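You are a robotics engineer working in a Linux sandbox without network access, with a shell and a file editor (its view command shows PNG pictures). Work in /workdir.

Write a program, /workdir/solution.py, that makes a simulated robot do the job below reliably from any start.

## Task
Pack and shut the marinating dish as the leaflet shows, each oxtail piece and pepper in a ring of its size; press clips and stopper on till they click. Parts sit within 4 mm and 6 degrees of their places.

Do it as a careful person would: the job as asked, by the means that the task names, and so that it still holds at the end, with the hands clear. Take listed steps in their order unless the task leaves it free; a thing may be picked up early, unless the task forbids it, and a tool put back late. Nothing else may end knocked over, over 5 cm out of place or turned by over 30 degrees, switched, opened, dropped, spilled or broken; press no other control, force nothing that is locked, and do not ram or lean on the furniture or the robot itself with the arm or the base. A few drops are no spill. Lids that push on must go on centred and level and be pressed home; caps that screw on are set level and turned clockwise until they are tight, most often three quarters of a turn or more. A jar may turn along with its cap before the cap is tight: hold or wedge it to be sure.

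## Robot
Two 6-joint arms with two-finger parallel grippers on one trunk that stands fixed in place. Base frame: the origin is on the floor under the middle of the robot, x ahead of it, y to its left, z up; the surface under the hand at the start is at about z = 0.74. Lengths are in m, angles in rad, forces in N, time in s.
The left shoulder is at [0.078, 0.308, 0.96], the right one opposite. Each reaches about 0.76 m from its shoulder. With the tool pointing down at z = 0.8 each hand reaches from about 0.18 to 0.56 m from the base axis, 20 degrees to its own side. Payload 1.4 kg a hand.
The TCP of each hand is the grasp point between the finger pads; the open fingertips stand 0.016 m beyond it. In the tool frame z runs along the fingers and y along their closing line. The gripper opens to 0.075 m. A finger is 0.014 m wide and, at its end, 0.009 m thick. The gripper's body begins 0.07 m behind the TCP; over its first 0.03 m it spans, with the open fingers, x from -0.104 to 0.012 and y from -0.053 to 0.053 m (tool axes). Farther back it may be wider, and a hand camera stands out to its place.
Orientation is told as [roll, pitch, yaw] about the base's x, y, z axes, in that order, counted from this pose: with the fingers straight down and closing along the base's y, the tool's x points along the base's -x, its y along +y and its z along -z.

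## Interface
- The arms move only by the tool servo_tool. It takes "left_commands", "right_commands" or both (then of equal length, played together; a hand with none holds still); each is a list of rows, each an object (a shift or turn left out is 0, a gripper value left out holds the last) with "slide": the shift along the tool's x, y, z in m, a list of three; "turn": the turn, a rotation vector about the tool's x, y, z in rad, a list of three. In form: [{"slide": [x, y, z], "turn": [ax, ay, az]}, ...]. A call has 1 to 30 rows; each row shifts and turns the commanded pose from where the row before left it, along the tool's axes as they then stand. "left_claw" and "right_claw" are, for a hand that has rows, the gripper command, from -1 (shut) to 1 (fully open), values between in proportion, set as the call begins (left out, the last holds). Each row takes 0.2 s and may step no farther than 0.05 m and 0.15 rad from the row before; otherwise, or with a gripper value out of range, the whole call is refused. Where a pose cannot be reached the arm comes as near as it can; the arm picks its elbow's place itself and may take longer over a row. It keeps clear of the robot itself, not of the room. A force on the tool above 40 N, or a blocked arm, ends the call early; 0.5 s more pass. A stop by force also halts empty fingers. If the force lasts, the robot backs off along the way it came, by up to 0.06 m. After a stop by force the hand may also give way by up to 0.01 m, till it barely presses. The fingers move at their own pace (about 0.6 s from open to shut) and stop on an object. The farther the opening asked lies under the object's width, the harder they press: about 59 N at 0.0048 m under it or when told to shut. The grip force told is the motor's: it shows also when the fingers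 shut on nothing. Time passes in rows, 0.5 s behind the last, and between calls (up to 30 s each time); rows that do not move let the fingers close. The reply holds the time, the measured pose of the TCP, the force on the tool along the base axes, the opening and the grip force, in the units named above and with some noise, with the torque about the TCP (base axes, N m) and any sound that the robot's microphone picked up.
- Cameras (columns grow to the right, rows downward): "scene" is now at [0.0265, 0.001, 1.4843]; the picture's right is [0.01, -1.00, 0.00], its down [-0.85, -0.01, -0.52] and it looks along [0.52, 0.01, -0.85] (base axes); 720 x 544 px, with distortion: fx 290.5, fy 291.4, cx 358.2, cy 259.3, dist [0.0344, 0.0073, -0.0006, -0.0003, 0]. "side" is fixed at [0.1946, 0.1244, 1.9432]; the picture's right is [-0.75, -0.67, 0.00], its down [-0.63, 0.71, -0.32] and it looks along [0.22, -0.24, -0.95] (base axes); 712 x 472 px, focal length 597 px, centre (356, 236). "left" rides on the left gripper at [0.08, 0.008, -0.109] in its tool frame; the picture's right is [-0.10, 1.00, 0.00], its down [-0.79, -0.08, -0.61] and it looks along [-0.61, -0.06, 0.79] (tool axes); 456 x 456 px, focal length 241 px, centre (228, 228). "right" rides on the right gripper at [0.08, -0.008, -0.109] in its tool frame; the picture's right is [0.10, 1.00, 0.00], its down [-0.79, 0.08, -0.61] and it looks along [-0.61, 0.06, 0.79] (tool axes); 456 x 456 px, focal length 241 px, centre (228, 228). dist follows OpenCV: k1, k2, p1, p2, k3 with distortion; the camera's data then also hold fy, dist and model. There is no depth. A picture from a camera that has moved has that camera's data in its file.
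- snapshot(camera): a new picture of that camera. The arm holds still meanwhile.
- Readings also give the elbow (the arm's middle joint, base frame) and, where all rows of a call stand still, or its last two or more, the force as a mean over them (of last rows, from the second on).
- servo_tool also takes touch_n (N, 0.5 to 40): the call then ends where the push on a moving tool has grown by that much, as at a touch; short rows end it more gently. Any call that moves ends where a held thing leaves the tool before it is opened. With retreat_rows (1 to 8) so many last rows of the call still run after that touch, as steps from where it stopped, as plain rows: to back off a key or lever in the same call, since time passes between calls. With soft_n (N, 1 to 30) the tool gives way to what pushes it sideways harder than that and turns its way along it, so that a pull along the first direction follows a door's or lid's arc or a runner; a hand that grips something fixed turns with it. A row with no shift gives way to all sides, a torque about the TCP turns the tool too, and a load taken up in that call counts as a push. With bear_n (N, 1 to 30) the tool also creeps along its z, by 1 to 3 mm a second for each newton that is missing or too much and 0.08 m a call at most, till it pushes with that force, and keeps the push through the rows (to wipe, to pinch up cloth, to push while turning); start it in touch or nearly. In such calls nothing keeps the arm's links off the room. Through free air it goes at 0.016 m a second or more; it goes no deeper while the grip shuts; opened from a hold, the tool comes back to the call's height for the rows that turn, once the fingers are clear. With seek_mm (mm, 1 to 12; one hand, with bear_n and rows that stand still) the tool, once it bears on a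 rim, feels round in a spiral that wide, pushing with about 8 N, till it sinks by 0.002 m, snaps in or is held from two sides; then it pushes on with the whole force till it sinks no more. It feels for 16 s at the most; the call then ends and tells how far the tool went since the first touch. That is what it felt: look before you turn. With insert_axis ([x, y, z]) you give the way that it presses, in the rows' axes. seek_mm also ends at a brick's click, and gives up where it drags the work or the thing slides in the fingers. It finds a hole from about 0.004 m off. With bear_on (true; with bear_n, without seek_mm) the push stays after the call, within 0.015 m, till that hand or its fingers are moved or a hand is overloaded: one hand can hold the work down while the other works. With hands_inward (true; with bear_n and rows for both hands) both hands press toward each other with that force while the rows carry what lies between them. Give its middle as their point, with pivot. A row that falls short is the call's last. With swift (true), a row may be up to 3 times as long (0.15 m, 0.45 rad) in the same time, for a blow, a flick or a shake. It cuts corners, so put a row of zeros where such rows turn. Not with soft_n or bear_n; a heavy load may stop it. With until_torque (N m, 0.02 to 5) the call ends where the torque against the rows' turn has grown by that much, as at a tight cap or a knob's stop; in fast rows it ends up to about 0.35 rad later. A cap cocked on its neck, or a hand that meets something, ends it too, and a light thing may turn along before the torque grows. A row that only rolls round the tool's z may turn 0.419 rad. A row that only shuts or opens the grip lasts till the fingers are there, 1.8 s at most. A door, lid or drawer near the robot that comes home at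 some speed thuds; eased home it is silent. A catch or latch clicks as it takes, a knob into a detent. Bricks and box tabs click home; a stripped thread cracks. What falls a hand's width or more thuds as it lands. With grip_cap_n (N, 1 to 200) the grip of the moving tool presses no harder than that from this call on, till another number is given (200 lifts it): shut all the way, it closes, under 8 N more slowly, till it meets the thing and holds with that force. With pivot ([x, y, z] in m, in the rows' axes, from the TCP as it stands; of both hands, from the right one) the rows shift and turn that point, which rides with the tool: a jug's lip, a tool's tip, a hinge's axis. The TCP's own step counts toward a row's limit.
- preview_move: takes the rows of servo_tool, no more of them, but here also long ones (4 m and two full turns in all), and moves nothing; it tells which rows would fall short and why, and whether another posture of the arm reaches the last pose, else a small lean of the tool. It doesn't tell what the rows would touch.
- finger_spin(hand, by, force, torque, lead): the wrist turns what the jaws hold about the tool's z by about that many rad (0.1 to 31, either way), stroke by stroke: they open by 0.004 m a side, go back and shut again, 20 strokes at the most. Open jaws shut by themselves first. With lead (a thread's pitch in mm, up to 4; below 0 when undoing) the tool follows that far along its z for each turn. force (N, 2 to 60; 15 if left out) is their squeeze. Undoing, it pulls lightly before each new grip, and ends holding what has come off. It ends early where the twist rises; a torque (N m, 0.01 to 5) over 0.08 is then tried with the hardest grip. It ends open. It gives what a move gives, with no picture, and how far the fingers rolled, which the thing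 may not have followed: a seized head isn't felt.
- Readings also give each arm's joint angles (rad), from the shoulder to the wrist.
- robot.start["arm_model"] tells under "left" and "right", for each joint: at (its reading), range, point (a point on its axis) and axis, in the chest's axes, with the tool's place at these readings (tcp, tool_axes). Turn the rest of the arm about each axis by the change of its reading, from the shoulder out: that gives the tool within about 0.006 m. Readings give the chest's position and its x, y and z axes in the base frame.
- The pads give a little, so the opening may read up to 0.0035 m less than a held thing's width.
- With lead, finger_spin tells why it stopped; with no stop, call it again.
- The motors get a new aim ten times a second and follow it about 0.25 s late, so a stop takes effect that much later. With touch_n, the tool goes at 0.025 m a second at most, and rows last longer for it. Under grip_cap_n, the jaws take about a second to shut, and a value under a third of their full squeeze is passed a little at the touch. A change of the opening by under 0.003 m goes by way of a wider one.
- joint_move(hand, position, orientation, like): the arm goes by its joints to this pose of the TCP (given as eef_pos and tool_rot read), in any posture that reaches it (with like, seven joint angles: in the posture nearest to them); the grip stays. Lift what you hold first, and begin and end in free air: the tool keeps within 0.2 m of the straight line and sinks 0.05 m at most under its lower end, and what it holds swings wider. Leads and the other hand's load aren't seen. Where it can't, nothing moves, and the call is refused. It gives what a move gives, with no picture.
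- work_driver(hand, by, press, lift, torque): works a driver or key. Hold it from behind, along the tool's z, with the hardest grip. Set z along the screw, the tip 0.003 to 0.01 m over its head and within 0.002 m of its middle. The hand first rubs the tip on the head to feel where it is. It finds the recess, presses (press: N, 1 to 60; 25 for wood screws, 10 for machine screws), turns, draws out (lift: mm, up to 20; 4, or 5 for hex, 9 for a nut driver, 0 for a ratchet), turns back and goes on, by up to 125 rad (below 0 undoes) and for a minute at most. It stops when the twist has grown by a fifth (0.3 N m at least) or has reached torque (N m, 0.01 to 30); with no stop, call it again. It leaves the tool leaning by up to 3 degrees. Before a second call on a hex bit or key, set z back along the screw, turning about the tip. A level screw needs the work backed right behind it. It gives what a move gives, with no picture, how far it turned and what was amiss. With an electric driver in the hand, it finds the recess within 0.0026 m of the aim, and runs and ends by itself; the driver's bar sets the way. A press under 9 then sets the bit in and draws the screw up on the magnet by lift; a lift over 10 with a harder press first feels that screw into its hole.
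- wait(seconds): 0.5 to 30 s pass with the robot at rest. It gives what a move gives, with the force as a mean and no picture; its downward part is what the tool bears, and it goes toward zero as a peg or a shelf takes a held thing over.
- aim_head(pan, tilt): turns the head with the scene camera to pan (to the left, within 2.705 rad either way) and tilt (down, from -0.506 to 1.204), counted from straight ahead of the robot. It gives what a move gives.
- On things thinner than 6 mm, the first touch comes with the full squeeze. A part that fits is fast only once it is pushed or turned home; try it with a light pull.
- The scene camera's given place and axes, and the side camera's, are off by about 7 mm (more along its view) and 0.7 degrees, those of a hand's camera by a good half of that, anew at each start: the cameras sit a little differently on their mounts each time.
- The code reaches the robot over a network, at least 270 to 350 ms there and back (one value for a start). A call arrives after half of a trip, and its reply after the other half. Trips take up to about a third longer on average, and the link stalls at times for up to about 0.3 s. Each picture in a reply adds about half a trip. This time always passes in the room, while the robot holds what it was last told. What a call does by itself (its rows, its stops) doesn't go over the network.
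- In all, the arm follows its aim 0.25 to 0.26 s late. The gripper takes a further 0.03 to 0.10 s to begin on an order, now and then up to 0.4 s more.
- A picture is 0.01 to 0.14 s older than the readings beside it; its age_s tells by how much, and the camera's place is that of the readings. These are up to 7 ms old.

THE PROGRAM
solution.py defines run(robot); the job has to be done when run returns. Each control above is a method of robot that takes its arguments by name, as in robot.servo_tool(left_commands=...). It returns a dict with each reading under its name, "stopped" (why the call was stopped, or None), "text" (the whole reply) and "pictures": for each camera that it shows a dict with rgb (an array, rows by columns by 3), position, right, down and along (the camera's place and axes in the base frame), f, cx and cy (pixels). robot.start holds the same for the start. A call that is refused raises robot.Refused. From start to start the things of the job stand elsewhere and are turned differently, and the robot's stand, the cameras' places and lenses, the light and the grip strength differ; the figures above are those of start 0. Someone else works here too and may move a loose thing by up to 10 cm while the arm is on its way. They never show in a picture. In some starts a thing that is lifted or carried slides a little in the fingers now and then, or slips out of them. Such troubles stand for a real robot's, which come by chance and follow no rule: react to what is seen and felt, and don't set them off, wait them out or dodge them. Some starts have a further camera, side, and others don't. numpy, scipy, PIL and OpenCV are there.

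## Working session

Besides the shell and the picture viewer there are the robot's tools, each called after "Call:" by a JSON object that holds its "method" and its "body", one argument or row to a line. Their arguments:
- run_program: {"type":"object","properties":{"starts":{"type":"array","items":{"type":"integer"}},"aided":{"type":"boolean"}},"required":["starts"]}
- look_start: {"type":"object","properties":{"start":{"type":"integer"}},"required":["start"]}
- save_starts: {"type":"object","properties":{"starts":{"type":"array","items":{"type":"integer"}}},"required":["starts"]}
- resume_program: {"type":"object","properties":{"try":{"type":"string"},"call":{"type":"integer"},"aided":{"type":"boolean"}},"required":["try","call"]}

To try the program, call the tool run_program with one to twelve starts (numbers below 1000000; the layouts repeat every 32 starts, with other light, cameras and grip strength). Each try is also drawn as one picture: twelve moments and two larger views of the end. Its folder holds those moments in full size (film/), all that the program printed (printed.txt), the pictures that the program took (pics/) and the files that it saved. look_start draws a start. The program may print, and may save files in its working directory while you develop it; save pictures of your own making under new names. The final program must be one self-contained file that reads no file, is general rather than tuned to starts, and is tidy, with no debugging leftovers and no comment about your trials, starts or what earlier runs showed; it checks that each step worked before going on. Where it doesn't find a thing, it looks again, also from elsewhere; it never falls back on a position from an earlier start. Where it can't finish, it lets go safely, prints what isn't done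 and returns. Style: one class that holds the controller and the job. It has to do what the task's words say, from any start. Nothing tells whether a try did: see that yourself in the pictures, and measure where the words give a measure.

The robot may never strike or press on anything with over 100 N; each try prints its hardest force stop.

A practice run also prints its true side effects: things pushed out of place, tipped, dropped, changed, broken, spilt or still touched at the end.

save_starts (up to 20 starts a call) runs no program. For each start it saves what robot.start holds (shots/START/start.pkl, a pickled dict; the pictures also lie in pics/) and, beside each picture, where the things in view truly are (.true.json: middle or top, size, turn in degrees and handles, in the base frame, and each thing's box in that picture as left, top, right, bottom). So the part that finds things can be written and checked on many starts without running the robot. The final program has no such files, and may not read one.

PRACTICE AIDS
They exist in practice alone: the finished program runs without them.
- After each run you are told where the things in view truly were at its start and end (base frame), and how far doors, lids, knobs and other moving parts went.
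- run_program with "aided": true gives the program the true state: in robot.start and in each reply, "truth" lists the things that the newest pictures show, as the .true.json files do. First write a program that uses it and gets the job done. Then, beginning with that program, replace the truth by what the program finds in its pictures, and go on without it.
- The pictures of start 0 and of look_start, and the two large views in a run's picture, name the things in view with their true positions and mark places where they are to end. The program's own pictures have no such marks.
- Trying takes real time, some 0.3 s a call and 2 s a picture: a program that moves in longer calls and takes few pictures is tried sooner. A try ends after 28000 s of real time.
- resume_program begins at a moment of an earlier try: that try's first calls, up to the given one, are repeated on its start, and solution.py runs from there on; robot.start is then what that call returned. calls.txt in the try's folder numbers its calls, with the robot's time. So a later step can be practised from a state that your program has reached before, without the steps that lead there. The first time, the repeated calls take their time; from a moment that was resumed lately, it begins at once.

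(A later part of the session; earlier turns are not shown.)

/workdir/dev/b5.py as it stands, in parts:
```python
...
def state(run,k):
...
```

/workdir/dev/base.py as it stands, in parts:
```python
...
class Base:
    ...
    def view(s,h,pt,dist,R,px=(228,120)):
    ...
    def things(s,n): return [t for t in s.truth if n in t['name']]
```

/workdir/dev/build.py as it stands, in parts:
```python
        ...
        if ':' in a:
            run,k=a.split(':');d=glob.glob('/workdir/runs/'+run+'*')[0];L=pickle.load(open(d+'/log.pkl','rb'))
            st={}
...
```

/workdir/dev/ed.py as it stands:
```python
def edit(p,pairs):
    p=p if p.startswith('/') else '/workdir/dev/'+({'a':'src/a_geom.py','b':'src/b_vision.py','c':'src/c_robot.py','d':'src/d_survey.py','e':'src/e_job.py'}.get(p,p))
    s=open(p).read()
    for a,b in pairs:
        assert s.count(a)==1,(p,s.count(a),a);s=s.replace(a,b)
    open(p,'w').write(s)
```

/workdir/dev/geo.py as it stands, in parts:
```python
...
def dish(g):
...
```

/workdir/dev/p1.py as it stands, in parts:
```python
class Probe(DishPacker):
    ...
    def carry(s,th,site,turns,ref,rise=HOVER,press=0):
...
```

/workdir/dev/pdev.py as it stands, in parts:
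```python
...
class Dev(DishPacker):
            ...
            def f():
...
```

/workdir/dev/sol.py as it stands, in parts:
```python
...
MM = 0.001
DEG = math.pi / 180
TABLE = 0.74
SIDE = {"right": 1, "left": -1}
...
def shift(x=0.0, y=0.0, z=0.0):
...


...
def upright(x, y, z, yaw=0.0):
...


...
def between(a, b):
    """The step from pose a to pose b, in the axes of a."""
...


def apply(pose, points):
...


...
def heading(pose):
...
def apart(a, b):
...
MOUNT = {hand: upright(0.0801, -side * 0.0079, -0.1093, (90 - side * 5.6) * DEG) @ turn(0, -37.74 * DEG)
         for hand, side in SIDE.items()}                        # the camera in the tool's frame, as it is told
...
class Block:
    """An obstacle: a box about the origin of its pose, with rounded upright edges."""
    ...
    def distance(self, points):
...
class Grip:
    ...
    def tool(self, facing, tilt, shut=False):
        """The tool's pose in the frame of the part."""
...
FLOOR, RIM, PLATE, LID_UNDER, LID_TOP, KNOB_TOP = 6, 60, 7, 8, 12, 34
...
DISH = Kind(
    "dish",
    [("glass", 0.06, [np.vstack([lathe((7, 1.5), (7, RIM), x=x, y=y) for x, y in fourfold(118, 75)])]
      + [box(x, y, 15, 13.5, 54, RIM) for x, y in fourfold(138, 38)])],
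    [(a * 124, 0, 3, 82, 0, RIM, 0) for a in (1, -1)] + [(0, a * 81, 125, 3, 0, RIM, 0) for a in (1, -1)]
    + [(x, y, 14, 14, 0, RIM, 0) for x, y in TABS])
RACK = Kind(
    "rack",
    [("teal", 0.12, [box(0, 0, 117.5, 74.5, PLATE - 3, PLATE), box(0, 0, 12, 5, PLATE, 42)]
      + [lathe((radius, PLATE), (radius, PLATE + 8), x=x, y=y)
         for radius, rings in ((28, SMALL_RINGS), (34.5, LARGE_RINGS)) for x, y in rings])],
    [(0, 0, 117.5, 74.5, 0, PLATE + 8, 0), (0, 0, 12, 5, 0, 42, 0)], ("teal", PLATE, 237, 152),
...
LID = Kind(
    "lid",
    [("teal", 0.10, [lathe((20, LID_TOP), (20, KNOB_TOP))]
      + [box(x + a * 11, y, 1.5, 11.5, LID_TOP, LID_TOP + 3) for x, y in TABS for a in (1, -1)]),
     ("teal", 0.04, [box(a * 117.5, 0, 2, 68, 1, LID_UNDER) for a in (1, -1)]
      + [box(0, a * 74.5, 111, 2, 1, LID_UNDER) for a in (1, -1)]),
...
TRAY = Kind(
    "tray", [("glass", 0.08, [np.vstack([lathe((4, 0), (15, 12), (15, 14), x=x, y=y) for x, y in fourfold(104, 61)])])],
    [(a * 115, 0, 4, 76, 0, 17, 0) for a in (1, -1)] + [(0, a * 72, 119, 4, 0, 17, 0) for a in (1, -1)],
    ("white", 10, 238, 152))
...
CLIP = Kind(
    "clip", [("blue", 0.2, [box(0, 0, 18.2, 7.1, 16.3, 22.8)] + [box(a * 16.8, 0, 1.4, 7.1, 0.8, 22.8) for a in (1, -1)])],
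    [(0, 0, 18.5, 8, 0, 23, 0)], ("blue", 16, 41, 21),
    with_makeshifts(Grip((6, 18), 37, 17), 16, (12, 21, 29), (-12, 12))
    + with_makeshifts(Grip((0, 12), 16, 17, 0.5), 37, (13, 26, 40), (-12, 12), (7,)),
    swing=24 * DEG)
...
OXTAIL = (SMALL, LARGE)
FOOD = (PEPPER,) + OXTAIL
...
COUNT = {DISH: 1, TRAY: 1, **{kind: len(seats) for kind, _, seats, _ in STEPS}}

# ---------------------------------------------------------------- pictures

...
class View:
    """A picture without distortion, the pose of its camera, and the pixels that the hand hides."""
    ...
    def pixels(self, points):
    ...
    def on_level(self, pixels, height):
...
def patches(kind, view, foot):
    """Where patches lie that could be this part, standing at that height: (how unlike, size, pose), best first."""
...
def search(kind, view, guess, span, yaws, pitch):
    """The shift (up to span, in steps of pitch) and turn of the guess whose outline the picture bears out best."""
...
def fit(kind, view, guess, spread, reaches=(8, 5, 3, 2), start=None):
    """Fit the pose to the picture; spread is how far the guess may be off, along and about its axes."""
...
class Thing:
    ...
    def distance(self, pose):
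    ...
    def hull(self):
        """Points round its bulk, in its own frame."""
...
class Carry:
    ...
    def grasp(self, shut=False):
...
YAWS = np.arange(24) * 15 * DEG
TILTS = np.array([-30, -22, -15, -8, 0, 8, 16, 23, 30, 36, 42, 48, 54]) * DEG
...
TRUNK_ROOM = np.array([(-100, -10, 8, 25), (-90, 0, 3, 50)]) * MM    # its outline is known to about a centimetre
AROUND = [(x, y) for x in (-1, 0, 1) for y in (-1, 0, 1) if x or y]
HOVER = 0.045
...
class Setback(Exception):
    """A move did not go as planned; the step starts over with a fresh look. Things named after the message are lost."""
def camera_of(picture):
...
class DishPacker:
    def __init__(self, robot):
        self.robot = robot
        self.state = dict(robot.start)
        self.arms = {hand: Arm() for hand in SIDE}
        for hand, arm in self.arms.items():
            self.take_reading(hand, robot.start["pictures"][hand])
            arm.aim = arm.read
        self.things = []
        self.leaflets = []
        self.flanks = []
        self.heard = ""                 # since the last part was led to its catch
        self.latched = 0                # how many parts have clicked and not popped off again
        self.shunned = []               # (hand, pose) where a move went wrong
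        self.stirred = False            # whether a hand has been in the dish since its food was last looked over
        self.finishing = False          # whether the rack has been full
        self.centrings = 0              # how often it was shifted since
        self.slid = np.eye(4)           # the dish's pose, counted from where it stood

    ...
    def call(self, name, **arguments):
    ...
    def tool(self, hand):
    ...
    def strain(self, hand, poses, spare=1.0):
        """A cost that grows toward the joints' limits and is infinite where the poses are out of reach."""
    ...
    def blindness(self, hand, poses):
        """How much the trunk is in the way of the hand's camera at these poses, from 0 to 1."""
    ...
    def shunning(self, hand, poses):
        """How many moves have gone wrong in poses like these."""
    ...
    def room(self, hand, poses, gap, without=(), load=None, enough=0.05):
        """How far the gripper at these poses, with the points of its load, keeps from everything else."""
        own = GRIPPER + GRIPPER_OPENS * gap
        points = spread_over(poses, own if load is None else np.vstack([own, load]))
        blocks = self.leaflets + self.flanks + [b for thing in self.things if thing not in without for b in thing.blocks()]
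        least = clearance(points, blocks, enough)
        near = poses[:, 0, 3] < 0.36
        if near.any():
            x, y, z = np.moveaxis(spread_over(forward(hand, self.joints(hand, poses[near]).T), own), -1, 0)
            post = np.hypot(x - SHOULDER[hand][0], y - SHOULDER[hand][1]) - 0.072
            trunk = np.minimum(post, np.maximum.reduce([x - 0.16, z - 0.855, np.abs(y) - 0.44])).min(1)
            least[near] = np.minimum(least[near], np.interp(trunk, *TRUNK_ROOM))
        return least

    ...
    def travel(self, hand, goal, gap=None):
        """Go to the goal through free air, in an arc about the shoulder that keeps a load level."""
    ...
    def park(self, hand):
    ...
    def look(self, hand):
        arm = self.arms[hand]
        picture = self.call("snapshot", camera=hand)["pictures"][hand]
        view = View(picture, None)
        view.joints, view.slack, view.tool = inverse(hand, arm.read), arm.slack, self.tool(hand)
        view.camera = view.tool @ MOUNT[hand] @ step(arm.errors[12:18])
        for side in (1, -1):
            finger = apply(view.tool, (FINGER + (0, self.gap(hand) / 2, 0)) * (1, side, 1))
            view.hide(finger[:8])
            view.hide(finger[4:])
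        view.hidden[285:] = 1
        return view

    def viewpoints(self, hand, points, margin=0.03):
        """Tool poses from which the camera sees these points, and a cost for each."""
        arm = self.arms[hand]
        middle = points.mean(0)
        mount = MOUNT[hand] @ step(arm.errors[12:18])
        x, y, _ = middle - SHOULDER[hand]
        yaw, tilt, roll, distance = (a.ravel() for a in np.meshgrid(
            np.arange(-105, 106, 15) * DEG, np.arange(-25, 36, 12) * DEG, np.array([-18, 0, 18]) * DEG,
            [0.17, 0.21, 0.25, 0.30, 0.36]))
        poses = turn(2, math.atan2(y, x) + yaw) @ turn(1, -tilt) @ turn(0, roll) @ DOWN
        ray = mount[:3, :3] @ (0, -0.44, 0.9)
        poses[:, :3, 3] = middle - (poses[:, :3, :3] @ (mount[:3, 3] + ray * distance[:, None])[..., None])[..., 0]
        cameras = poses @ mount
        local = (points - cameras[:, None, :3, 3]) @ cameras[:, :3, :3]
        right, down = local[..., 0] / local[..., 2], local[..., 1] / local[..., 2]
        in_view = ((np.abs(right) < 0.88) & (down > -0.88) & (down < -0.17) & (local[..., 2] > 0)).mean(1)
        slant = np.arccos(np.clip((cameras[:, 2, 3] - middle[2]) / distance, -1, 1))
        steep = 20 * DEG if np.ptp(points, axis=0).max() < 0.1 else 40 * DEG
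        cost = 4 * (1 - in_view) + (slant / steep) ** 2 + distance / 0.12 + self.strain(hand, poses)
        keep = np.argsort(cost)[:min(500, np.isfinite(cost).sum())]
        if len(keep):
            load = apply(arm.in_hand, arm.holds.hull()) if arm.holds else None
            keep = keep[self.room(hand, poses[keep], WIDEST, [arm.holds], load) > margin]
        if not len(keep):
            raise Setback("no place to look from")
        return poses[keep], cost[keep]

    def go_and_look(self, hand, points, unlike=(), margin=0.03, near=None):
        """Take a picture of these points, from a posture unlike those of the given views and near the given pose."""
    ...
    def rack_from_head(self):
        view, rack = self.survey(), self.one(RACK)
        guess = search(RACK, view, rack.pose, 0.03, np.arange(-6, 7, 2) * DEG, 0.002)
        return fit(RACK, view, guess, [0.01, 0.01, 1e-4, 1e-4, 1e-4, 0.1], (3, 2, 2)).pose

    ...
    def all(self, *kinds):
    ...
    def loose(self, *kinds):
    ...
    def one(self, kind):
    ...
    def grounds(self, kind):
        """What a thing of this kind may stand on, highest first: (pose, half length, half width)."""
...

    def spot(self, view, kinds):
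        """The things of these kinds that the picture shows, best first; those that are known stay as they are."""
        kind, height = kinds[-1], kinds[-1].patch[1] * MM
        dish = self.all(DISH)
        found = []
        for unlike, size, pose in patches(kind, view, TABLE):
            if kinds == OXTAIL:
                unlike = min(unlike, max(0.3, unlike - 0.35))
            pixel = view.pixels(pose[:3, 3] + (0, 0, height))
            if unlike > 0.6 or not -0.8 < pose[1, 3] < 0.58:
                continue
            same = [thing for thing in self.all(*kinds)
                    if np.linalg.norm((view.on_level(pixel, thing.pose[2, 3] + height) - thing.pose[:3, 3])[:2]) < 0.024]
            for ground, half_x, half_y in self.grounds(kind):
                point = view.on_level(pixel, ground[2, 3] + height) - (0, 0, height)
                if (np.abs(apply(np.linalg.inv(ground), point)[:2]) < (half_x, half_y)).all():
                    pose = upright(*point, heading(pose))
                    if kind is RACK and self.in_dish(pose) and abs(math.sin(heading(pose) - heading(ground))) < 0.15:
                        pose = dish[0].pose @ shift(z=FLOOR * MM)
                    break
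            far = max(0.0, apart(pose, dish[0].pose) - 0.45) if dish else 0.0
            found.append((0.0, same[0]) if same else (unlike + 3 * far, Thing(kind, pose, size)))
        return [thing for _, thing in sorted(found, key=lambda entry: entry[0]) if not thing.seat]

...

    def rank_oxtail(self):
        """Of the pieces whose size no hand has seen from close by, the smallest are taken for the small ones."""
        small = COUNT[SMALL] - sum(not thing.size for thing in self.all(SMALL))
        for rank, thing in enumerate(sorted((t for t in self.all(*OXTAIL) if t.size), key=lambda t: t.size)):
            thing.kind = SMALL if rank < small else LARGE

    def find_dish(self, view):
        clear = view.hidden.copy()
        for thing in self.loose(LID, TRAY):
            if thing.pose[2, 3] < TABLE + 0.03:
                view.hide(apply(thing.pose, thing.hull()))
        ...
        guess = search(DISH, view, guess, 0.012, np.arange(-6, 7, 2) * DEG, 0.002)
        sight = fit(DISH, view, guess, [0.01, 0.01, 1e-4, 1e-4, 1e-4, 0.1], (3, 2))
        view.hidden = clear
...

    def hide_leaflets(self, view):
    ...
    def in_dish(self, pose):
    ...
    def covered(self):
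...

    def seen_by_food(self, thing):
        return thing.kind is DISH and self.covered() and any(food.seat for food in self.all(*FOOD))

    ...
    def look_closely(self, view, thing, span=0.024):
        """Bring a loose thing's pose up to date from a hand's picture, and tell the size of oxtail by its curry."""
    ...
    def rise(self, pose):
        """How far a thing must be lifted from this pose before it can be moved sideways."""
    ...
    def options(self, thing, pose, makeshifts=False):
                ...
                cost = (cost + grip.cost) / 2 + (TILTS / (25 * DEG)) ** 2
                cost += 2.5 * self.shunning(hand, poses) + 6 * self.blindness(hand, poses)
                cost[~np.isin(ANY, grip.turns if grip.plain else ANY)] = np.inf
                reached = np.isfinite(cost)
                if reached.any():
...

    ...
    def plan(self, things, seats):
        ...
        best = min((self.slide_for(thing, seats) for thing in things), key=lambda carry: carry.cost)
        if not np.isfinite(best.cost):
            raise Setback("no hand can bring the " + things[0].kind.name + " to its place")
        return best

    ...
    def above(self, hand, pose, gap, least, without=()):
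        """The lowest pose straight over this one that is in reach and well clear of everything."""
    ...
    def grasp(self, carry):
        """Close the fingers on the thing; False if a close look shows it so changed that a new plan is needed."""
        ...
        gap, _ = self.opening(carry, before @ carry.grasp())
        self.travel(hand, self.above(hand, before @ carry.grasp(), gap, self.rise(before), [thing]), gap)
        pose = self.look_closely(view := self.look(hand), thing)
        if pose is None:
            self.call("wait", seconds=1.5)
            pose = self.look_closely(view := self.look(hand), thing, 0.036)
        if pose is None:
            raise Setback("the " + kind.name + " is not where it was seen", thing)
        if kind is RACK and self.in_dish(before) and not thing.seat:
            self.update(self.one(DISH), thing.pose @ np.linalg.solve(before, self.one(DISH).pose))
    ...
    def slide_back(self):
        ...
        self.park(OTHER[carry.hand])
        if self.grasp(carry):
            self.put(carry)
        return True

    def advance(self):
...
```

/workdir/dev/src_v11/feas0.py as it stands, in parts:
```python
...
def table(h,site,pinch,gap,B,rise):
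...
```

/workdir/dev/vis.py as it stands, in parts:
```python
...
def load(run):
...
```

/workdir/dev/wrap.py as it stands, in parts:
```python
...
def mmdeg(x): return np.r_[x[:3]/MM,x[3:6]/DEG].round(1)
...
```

```bash
cd /workdir/dev; cat > /tmp/a.py <<'E'
from b5 import *
s=state('040_start140',554)
for t in s.things: print(t.kind.name,(t.pose[:3,3]*1e3).round(),round(heading(t.pose)/DEG),bool(t.seat))
print(mmdeg(between(np.eye(4),s.slid)))
th=s.loose(CLIP)[0]
out=[]
for hand in SIDE:
  print(hand,mmdeg(s.arms[hand].errors[6:12]))
  for g in th.kind.grips:
    P=th.pose@g.tool(YAWS[list(g.turns)][:,None],TILTS[None])
    a=s.strain(hand,P)+s.strain(hand,shift(z=.045)@P,.6)
    for i,j in np.argwhere(np.isfinite(a)):
        r=s.room(hand,P[i,j][None],(g.width+g.spare)*MM,[th],enough=.02)[0]
        T=s.things;s.things=[];r2=s.room(hand,P[i,j][None],(g.width+g.spare)*MM,[th],enough=.02)[0];s.things=T
        out.append((r*1e3,r2*1e3,hand,g.width,g.skew/DEG,g.roll/DEG,g.beyond,g.turns[i]*15,TILTS[j]/DEG,a[i,j]))
for o in sorted(out,reverse=True)[:12]: print(*[x if isinstance(x,str) else round(x,1) for x in o])
print()
for o in sorted(out,key=lambda o:-o[1])[:12]: print(*[x if isinstance(x,str) else round(x,1) for x in o])
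L=load('040_start150');s=state('040_start150',545)
for k in (544,550):
  pic=L[k][2]['pictures']['scene'];v=View(pic,camera_of(pic));s.hide_leaflets(v)
  for u,size,pose in patches(LID,v,TABLE)[:6]:
    print(round(u,2),round(size*1e3),pose[:2,3].round(3))
  s.things=[t for t in s.things if t.kind is not LID]
  for t in s.spot(v,(LID,)):
    g=search(LID,v,t.pose,.009,np.arange(0,180,3)*DEG,.003);f=fit(LID,v,g,[0.01, 0.01, 1e-4, 1e-4, 1e-4, 0.1], (3, 2));print(t.pose[:3,3].round(3),f.support,f.contrast,f.seen)
E
PYTHONPATH=.:$PYTHONPATH timeout 500 python /tmp/a.py
```

```text
dish [ 346. -323.  740.] 92 False
rack [ 346. -322.  746.] 92 True
pepper [ 346. -286.  753.] -148 True
pepper [ 349. -358.  753.] 2 True
small oxtail [ 390. -322.  753.] 129 True
large oxtail [ 386. -396.  753.] 103 True
large oxtail [ 310. -399.  753.] -132 True
small oxtail [ 303. -323.  753.] 166 True
large oxtail [ 306. -247.  753.] 46 True
lid [ 346. -323.  792.] -89 True
large oxtail [ 381. -246.  753.] 109 True
clip [ 387. -461.  786.] -178 True
clip [ 304. -184.  786.] 2 True
clip [ 380. -182.  786.] 1 True
tray [280.  39. 740.] 90 False
clip [ 176. -157.  740.] 75 False
stopper [ 460. -188.  740.] 157 False
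[-62.2 -33.7   0.    0.    0.   -0.9]
right [19.  -8.4 -0.9 -0.3 -0.4 -0. ]
left [25.4 -3.6 -1.8  0.8 -0.3  0. ]
-1.5 0.7 right 37 12.0 0.0 0 270 -8.0 0.0
-2.4 0.8 right 37 12.0 12.0 0 270 -8.0 0.1
-2.4 0.8 right 37 21.0 12.0 0 270 -8.0 0.0
-2.4 -2.4 right 37 29.0 -12.0 0 270 -15.0 0.0
-2.7 -2.7 right 37 0.0 -12.0 0 270 -8.0 0.0
-2.7 0.5 right 37 12.0 -12.0 0 270 -8.0 0.0
-2.8 0.6 right 37 21.0 0.0 0 270 -8.0 0.0
-2.8 -0.9 left 37 21.0 0.0 0 270 -8.0 0.2
-2.8 -2.8 right 37 29.0 -12.0 0 270 -22.0 0.0
-2.9 -1.6 right 37 21.0 12.0 0 270 0.0 0.1
-3.0 0.4 right 37 12.0 -12.0 0 270 -15.0 0.0
-3.0 -2.7 left 37 12.0 -12.0 0 270 -15.0 0.1

-3.9 0.9 right 37 12.0 12.0 0 270 -15.0 0.0
-2.4 0.8 right 37 12.0 12.0 0 270 -8.0 0.1
-2.4 0.8 right 37 21.0 12.0 0 270 -8.0 0.0
-8.4 0.8 right 37 12.0 12.0 0 270 -22.0 0.0
-8.6 0.7 right 37 21.0 12.0 0 270 -15.0 0.0
-1.5 0.7 right 37 12.0 0.0 0 270 -8.0 0.0
-4.9 0.7 right 37 12.0 0.0 0 270 -15.0 0.0
-2.8 0.6 right 37 21.0 0.0 0 270 -8.0 0.0
-8.9 0.6 right 37 12.0 0.0 0 270 -22.0 0.0
-13.4 0.6 right 37 21.0 12.0 0 270 -22.0 0.0
-7.4 0.6 right 37 21.0 0.0 0 270 -15.0 0.0
-11.3 0.5 right 37 12.0 0.0 0 270 -30.0 0.0
0.03 45 [ 0.451 -0.103]
0.13 48 [ 0.506 -0.524]
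0.31 41 [ 0.408 -0.168]
0.42 34 [ 0.5   -0.243]
0.51 35 [ 0.414 -0.241]
0.51 32 [ 0.5   -0.172]
[ 0.418 -0.096  0.796] 0.17429193899782136 0.1443878207071674 0.9978260869565218
[ 0.506 -0.524  0.74 ] 0.8248730964467005 0.8011525730191148 0.9974683544303797
[ 0.379 -0.156  0.796] 0.24843423799582465 0.19813379912884102 0.9979166666666667
[ 0.463 -0.225  0.796] 0.21927710843373494 0.21174812776496613 0.962877030162413
[ 0.384 -0.223  0.796] 0.20833333333333334 0.14311893781026205 0.997920997920998
[ 0.464 -0.159  0.796] 0.22604422604422605 0.22505004282958385 0.9465116279069767
0.03 45 [ 0.451 -0.103]
0.13 48 [ 0.506 -0.524]
0.29 41 [ 0.409 -0.168]
0.42 34 [ 0.5   -0.243]
0.47 33 [ 0.499 -0.172]
0.55 34 [ 0.413 -0.241]
[ 0.418 -0.096  0.796] 0.2017353579175705 0.18284780705052706 0.9978354978354979
[ 0.506 -0.524  0.74 ] 0.8096446700507615 0.7939814068944321 0.9974683544303797
[ 0.38  -0.155  0.796] 0.2598752598752599 0.17765045166015625 0.9979253112033195
[ 0.463 -0.225  0.796] 0.21875 0.21019205680260292 0.9629629629629629
[ 0.463 -0.159  0.796] 0.2179176755447942 0.22087185838897927 0.9516129032258065
[ 0.384 -0.223  0.796] 0.24050632911392406 0.15829432362745582 0.9978947368421053
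```

```bash
cd /workdir/dev; python - <<'E'
from ed import edit
s=open('src/d_survey.py').read()
a=s.index("    def spot(");b=s.index("    def rank_oxtail(")
new='''    def doubts(self, kinds, pose):
        """How often a thing of these kinds was looked for in vain near this pose."""
        return sum(ghost.kind in kinds and apart(ghost.pose, pose) < 0.03 for ghost in self.ghosts)

    def footings(self, view, kind, pose):
        """The poses that a thing may have which looks as if it had this pose on the table, the likeliest first."""
        lift = np.array([0, 0, kind.patch[1] * MM])
        pixel, poses = view.pixels(pose[:3, 3] + lift), []
        for ground, *half in self.grounds(kind):
            point = view.on_level(pixel, ground[2, 3] + lift[2]) - lift
            if (np.abs(apply(np.linalg.inv(ground), point)[:2]) < half).all():
                poses.append(upright(*point, heading(pose)))
                if kind is RACK and self.in_dish(poses[-1]) and abs(math.sin(heading(pose) - heading(ground))) < 0.15:
                    poses[-1] = self.one(DISH).pose @ shift(z=FLOOR * MM)
        return poses + [pose]

    def spot(self, view, kinds):
        """The loose things of these kinds that the picture shows, best first; those that are known stay as they are."""
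        kind, height, found = kinds[-1], kinds[-1].patch[1] * MM, []
        for unlike, size, pose in patches(kind, view, TABLE):
            if kinds == OXTAIL:
                unlike = min(unlike, max(0.3, unlike - 0.35))
            if unlike > 0.6 or not -0.8 < pose[1, 3] < 0.58:
                continue
            pixel = view.pixels(pose[:3, 3] + (0, 0, height))
            same = [thing for thing in self.all(*kinds)
                    if apart(shift(*view.on_level(pixel, thing.pose[2, 3] + height)), thing.pose) < 0.024]
            if same:
                found.append((0.0, same[0]))
                continue
            pose = min(self.footings(view, kind, pose), key=lambda pose: self.doubts(kinds, pose))
            if kind in (LID, TRAY):
                turns = np.arange(0, 180, 3) if kind is LID else np.arange(-9, 10, 3)
                sight = fit(kind, view, search(kind, view, pose, 0.009, turns * DEG, 0.003), LEVEL, (3, 2))
                pose, unlike = sight.pose, unlike + 1 - sight.contrast
                if kind is LID and sight.contrast < 0.3:
                    continue
            far = sum(max(0.0, apart(pose, dish.pose) - 0.45) for dish in self.all(DISH))
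            found.append((unlike + 3 * far + 0.25 * self.doubts(kinds, pose), Thing(kind, pose, size)))
        return [thing for _, thing in sorted(found, key=lambda entry: entry[0]) if not thing.seat]

    def restock(self, view, kinds, everywhere=True):
        """Bring the list of loose things of these kinds up to date; the head sees nearly all of the table."""
        wanted = sum(COUNT[kind] for kind in kinds) - len(self.all(*kinds)) + len(self.loose(*kinds))
        if wanted:
            old, seen = self.loose(*kinds), self.spot(view, kinds)
            moved = [thing for thing in seen if everywhere and any(apart(thing.pose, was.pose) < 0.2 for was in old)]
            kept = list(dict.fromkeys(moved + old + seen))[:wanted]
            self.things = [thing for thing in self.things if thing not in old] + kept
            self.rank_oxtail()

'''
open('src/d_survey.py','w').write(s[:a]+new+s[b:])
edit('d',[("sight = fit(DISH, view, guess, [0.01, 0.01, 1e-4, 1e-4, 1e-4, 0.1], (3, 2))","sight = fit(DISH, view, guess, LEVEL, (3, 2))"),
("""    def seen_by_food(self""",'''    def screened(self, cameras, point):
        """Whether the covered dish stands between these cameras and a point beside it."""
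        body = Block(self.one(DISH).pose @ shift(z=0.032), np.array([0.125, 0.082, 0.032]))
        rays = point + np.multiply.outer(np.linspace(0, 1, 25), cameras[..., :3, 3] - point)
        return (body.distance(rays) < 0).any(0) * (self.covered() and body.distance(point) > 0)

    def seen_by_food(self''')])
edit('c',[("return fit(RACK, view, guess, [0.01, 0.01, 1e-4, 1e-4, 1e-4, 0.1], (3, 2, 2)).pose","return fit(RACK, view, guess, LEVEL, (3, 2, 2)).pose"),
("AROUND = [","LEVEL = [0.01, 0.01, 1e-4, 1e-4, 1e-4, 0.1]     # how far a thing that lies flat may be from a guess at its pose\nAROUND = ["),
("""        self.stirred = False   ""","""        self.ghosts = []                # things that were not where they seemed to be
        self.daring = 0.0               # by how much the margin round the gripper is cut for want of room
        self.stirred = False   """),
("np.interp(trunk, *TRUNK_ROOM))\n        return least","np.interp(trunk, *TRUNK_ROOM))\n        return least + self.daring"),
("""distance / 0.12 + self.strain(hand, poses)
""","""distance / 0.12 + self.strain(hand, poses)
        cost += 5 * self.screened(cameras, middle)
""")])
edit('e',[("""                cost += 2.5 * self.shunning(hand, poses) + 6 * self.blindness(hand, poses)
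""","""                cost += 2.5 * self.shunning(hand, poses) + 6 * self.blindness(hand, poses)
                cost += 2 * self.screened(shift(z=HOVER) @ poses @ MOUNT[hand], pose[:3, 3] + (0, 0, 0.015))
"""),
("""        if not np.isfinite(best.cost):
            raise Setback("no hand can bring""","""        if not np.isfinite(best.cost):
            self.daring = min(self.daring + 0.002, 0.006)
            raise Setback("no hand can bring"""),
("""        if self.grasp(carry):
            self.stirred = kind in FOOD and carry.site.final
""","""        if self.grasp(carry):
            self.stirred = kind in FOOD and carry.site.final
            self.daring = self.daring if carry.slide is not None else 0.0
"""),
("""        self.travel(hand, self.above(hand, before @ carry.grasp(), gap, self.rise(before), [thing]), gap)
        pose = self.look_closely(view := self.look(hand), thing)
        if pose is None:
            self.call("wait", seconds=1.5)
            pose = self.look_closely(view := self.look(hand), thing, 0.036)
        if pose is None:
            raise Setback("the " + kind.name + " is not where it was seen", thing)
""","""        hover = self.above(hand, before @ carry.grasp(), gap, self.rise(before), [thing])
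        self.travel(hand, hover, gap)
        pose = self.look_closely(view := self.look(hand), thing)
        if pose is None:
            self.call("wait", seconds=1.5)
            pose = self.look_closely(view := self.look(hand), thing, 0.036)
        if pose is None:
            pose = self.look_closely(view := self.go_and_look(hand, apply(before, thing.hull())), thing, 0.036)
            if pose is None:
                self.ghosts.append(thing)
                raise Setback("the " + kind.name + " is not where it was seen", thing)
            self.travel(hand, hover, gap)
""")])
E
python build.py >/dev/null; cat > /tmp/a.py <<'E'
from b5 import *
import sol
class R:
    def __init__(s,st): s.start=st
out=[]
for d in sorted(glob.glob('/workdir/runs/03[789]_*')+glob.glob('/workdir/runs/040_*')):
    run=os.path.basename(d)
    if not os.path.exists(d+'/log.pkl'): continue
    L=load(run);ks=[k for k in range(1,len(L)) if 'scene' in L[k][2].get('pictures',{}) and L[k][0]=='snapshot']
    row=[]
    for k in (ks[0],ks[-1]):
        pic=L[k][2]['pictures']['scene'];v=View(pic,camera_of(pic))
        try: s=state(run,max(k,ks[0]+8))
        except Exception as e: continue
        s.ghosts=[];s.hide_leaflets(v);lid=s.all(LID)
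        if not lid: continue
        lid=lid[0];s.things.remove(lid)
        c=[]
        for u,size,pose in patches(LID,v,TABLE):
            if u>.6: continue
            pose=s.footings(v,LID,pose)[0];f=fit(LID,v,search(LID,v,pose,.009,np.arange(0,180,3)*DEG,.003),LEVEL,(3,2))
            c.append('%.2f/%.2f%s'%(u,f.contrast,'*' if apart(f.pose,lid.pose)<.02 else ''))
        row.append(('ON ' if lid.seat else '')+' '.join(c))
    print(run[-3:],' | '.join(row));del L
E
PYTHONPATH=.:$PYTHONPATH timeout 560 python /tmp/a.py
```

```text
t80 0.03/0.84* | ON 0.12/0.63*
t82 0.09/0.87* | ON 0.16/0.64*
t83 0.05/0.77* | 0.05/0.77* 0.12/0.20 0.36/0.28 0.38/0.37 0.39/0.16 0.55/0.21
t84 0.01/0.76* | ON 0.18/0.47*
t85 0.04/0.65* | 0.04/0.64*
t87 0.10/0.85* | ON 0.14/0.42*
t89 0.14/0.77* | ON 0.20/0.68*
t90 0.09/0.74* | 0.09/0.73*
t91 0.12/0.90* | ON 0.19/0.61*
t92 0.14/0.78* | ON 0.20/0.61*
t93 0.06/0.75* | 0.06/0.72* 0.22/0.20 0.26/0.22 0.28/0.20 0.37/0.24 0.52/0.36
t94 0.10/0.61* | 0.10/0.61*
111 0.15/0.72* | ON 0.17/0.33*
118 0.12/0.84* | ON 0.21/0.53*
t90 0.10/0.77* | ON 0.13/0.55*
t94 0.10/0.59* | ON 0.10/0.63*
t96 0.11/0.86* | ON 0.19/0.63*
t99 0.14/0.77* | ON 0.21/0.49*
101 0.07/0.70* | ON 0.20/0.52*
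102 0.14/0.82* | ON 0.19/0.55*
128 0.16/0.84* | ON 0.26/0.61*
131 0.16/0.70* | ON 0.25/0.38*
140 0.12/0.70* | ON 0.19/0.57*
150 0.10/0.82* | 0.03/0.14* 0.13/0.80 0.33/0.18 0.42/0.21 0.51/0.21 0.55/0.18
```

```bash
cd /workdir/dev; python - <<'E'
from ed import edit
edit('d',[("sight.contrast < 0.3:","sight.contrast < 0.25:"),
("""            self.park(hand)
        picture = self.call("snapshot", camera="scene")""","""            self.park(hand)
        if first := not self.all(DISH):
            self.gazes += 1
            self.call("aim_head", **GAZES[self.gazes % len(GAZES)])
        picture = self.call("snapshot", camera="scene")"""),
("        first = not self.all(DISH)\n","")])
edit('c',[("AROUND = [",'GAZES = [{"pan": -0.12, "tilt": 1.0}, {"pan": 0.05, "tilt": 0.95}, {"pan": -0.3, "tilt": 1.05}]\nAROUND = ['),
("        self.things = []\n","        self.gazes = -1                 # the head tries one after the other till it sees the dish\n        self.things = []\n")])
edit('e',[('        self.call("aim_head", pan=-0.12, tilt=1.0)\n','')])
E
cat build.py; awk 'length>120{print FILENAME":"FNR": "$0}' src/[a-e]_*.py | wc -l; awk 'length>120{print substr(FILENAME,5,1)":"FNR": "$0}' src/[a-e]_*.py
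```

```text
# build.py [final | extra.py ...] [RUN:call]
import glob,sys,base64,pickle
src=''.join(open(f).read() for f in sorted(glob.glob('/workdir/dev/src/[a-e]_*.py')))
open('/workdir/dev/sol.py','w').write(src)
A=sys.argv[1:]
if A==['final']: open('/workdir/solution.py','w').write(src)
elif A:
    out=src+'\n\n'+open('/workdir/dev/wrap.py').read()+open('/workdir/dev/pdev.py').read()
    for a in A:
        if ':' in a:
            run,k=a.split(':');d=glob.glob('/workdir/runs/'+run+'*')[0];L=pickle.load(open(d+'/log.pkl','rb'))
            st={}
            for x in L[:int(k)+1]: st.update({n:v for n,v in x[2].items() if n.startswith(('left_','right_','time_s'))})
            out+=f"\nRESUME=({k},{base64.b64encode(open(f'{d}/states/{k}.pkl','rb').read())!r},{st!r})\n"
        elif a not in('pdev.py','dev'): out+='\n'+open('/workdir/dev/'+a).read()
    open('/workdir/solution.py','w').write(out)
49
b:42:         return turn(2, facing) @ shift(self.beyond * MM, 0, self.height * MM) @ askew @ turn(1, -tilt) @ DOWN @ shift(z=-PINCH)
b:49:                 spare=8 + grip.width * (math.cos(skew * DEG) - 1) + length * abs(math.sin(skew * DEG)) + 0.15 * abs(roll),
b:124:     "clip", [("blue", 0.2, [box(0, 0, 18.2, 7.1, 16.3, 22.8)] + [box(a * 16.8, 0, 1.4, 7.1, 0.8, 22.8) for a in (1, -1)])],
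b:182:         rays = np.dstack([(np.atleast_2d(pixels)[None] - self.centre) / self.focal, [[1.0] * len(np.atleast_2d(pixels))]])
b:253:     for contour in cv2.findContours(cv2.morphologyEx(cells, cv2.MORPH_OPEN, disc), cv2.RETR_EXTERNAL, cv2.CHAIN_APPROX_SIMPLE)[0]:
b:267:     woody = sample(3 * np.log(view.smooth[..., 0]) - 2 * np.log(view.smooth[..., 2]), view.pixels(cells + (0, 0, TABLE)))
b:276:         return cv2.blur(np.roll(grey, -round((near + far) / 2 / CELL), 1), (round((far - near) / CELL), round(0.42 / CELL)))
b:349:                 length = np.minimum(np.linalg.norm(np.gradient(pixels, axis=1), axis=-1), 4 * every) * view.shows(pixels)
b:358:             total[k] += 10 * sample(spots, view.pixels(apply(guess @ turn(2, yaw), kind.holes) + shifts[:, None])).sum(1)
b:394:                 inside, outside = sample(view.colour(colour), np.array([pixels - 1.5 * normals, pixels + 1.5 * normals]))
b:402:                 marks.append(np.c_[kind.holes[gaps.argmin(1)], view.holes(), np.tile([*axis, 0], (len(gaps), 1))][close])
b:412:             change = -np.linalg.solve(weight + prior, slope.T @ (trust * miss) + prior @ np.r_[between(guess, pose), fat])
b:417:     return Sight(pose, weight, (good & on_edge).sum() / max(in_view, 12), in_view / in_all, (good & ~on_edge).sum() // 2,
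c:23:         solids = [box(*bulk[:6]) if bulk[6] == 0 else lathe((bulk[2], bulk[4]), (bulk[2], bulk[5]), stretch=bulk[3] / bulk[2])[::2]
c:77: ERROR_SPREAD = np.r_[0.012, 0.015, 0.015, 0.05, 0.04, 0.05, [0.012] * 3, 0.012, 0.015, 0.001, [0.006] * 3, [0.007] * 3, 0.001]
c:84: SLIDES = [(r * math.cos(a), r * math.sin(a), yaw * DEG) for r in (0.025, 0.042, 0.075) for a in YAWS[::2] for yaw in (0, -10, 10)]
c:210:         blocks = self.leaflets + self.flanks + [b for thing in self.things if thing not in without for b in thing.blocks()]
c:300:         """Sink in small steps from that far over the goal till the held thing rests; ease off, and return that height."""
c:428:         cost = cost + (0.3 if near is None else 1.0) * np.abs(q - self.joints(hand, self.tool(hand) if near is None else near)).max(1)
c:470:             view = self.go_and_look(hand, apply(pose, box(0, 0, 105, 65, PLATE, PLATE)), views, 0.03 if len(sights) > 1 else 0.045)
d:31:         out = [(lid.pose @ shift(z=LID_TOP * MM), 0.125, 0.082) for lid in self.all(LID) if kind not in (LID, RACK, TRAY)]
d:113:         elif apart(sight.pose, known[0].pose) > 0.014 or abs(wrap(heading(sight.pose) - heading(known[0].pose))) > 4 * DEG:
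d:131:         self.leaflets = self.leaflets or [Block(shift(*foot) @ turn(1, 31 * DEG) @ shift(0.05, 0, 0.15), np.array([0.05, 0.21, 0.15]))
d:173:         return any(self.in_dish(lid.pose) or any(arm.holds is lid for arm in self.arms.values()) for lid in self.all(LID))
d:185:         """How the thing looks now: behind glass the rack is known by its rings, and parts that are joined are seen as one."""
d:193:             parts = [(thing, DISH.layers)] + [(food, [(colour, 0.2 * least, solids) for colour, least, solids in food.kind.layers])
d:196:             parts += [(part, part.kind.layers) for part in self.all(DISH) + self.all(CLIP) if part.seat or part.kind is DISH]
d:201:                 layers.setdefault((colour, least if colour != "glass" else 0.05), []).extend(apply(place, s) for s in solids)
d:233:         sight = max(sights, key=lambda s: s.contrast + 0.02 * (not thing.size) * math.cos(heading(s.pose) - heading(thing.pose)))
d:235:             looks, level = self.guise(thing, alone=True), upright(*sight.pose[:2, 3], thing.pose[2, 3], heading(sight.pose))
e:42:                     best[row, col] = Carry(cost[row, col].min(), thing, site, hand, grip, YAWS[facing[i]], TILTS[j], YAWS[col])
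e:70:                 free &= np.any([Block(tray.pose, np.array([0.108, 0.065, 1])).distance(CHART) < 0 for tray in self.all(TRAY)], 0)
e:76:                     places.append((Site(None, shift(*CHART[row, col, :2], height)), fits, 2 * math.exp(-room[row, col] / 0.03)))
e:83:             return place[2] + sum(min(cost + ((reach[hand] - 0.36) / 0.17) ** 2 for hand, cost in hands) for hands in (takers, leavers))
e:135:             cost = least(self.options(thing, thing.pose, True), np.inf) + abs(yaw) / (8 * DEG) + apart(start, end) / 0.025
e:144:         """The next carry: of a fair match of things to seats the hardest first, and by way of a resting place if need be."""
e:189:             view, _ = self.host_in_view(hand, carry.site.host, near=carry.site.pose() @ turn(2, carry.spin) @ carry.grasp())
e:288:         if kind not in FLAT:        # the picture tells the bearing; the distance follows from the way the thing was taken
e:289:             middle, expected = (apply(pose, (0, 0, kind.patch[1] * MM)) for pose in (sight.pose, view.tool @ arm.as_taken))
e:299:         """The tool's pose that has the held thing on its site, by sight; floor is the tool's z where it was felt to rest."""
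e:318:         """The tool's pose that has the held thing on the site; where any heading will do, it is turned as the given pose."""
e:362:         """Set a thing down in the middle of its seat; only while it rests does a picture tell well how far off it is."""
e:365:         while (height := self.touch_down(hand, goal, start)) > 0.0055:      # on the ring's wall, or the hand on the dish's rim
e:534:         """Look where the thing has come to rest, and set it right if need be; it is done only once it is on its seat."""
e:560:         """After a pop, press the parts on the lid in turn till the missing click comes, or else see which one is off."""
e:574:         hand = min(SIDE, key=lambda hand: (not self.arms[hand].calibrated, np.linalg.norm(host.pose[:3, 3] - SHOULDER[hand])))
e:587:             miss = self.measure(*self.host_in_view(hand, host, points=apply(thing.pose, thing.hull())), thing, thing.seat)
e:676:         steps = [(kind, host, [offset for offset in offsets if empty(kind, offset)], depth) for kind, host, offsets, depth in STEPS]
e:710:             offsets = [step(between(self.one(RACK).pose, self.centred(self.one(RACK))) / 2) @ offset for offset in offsets]
```

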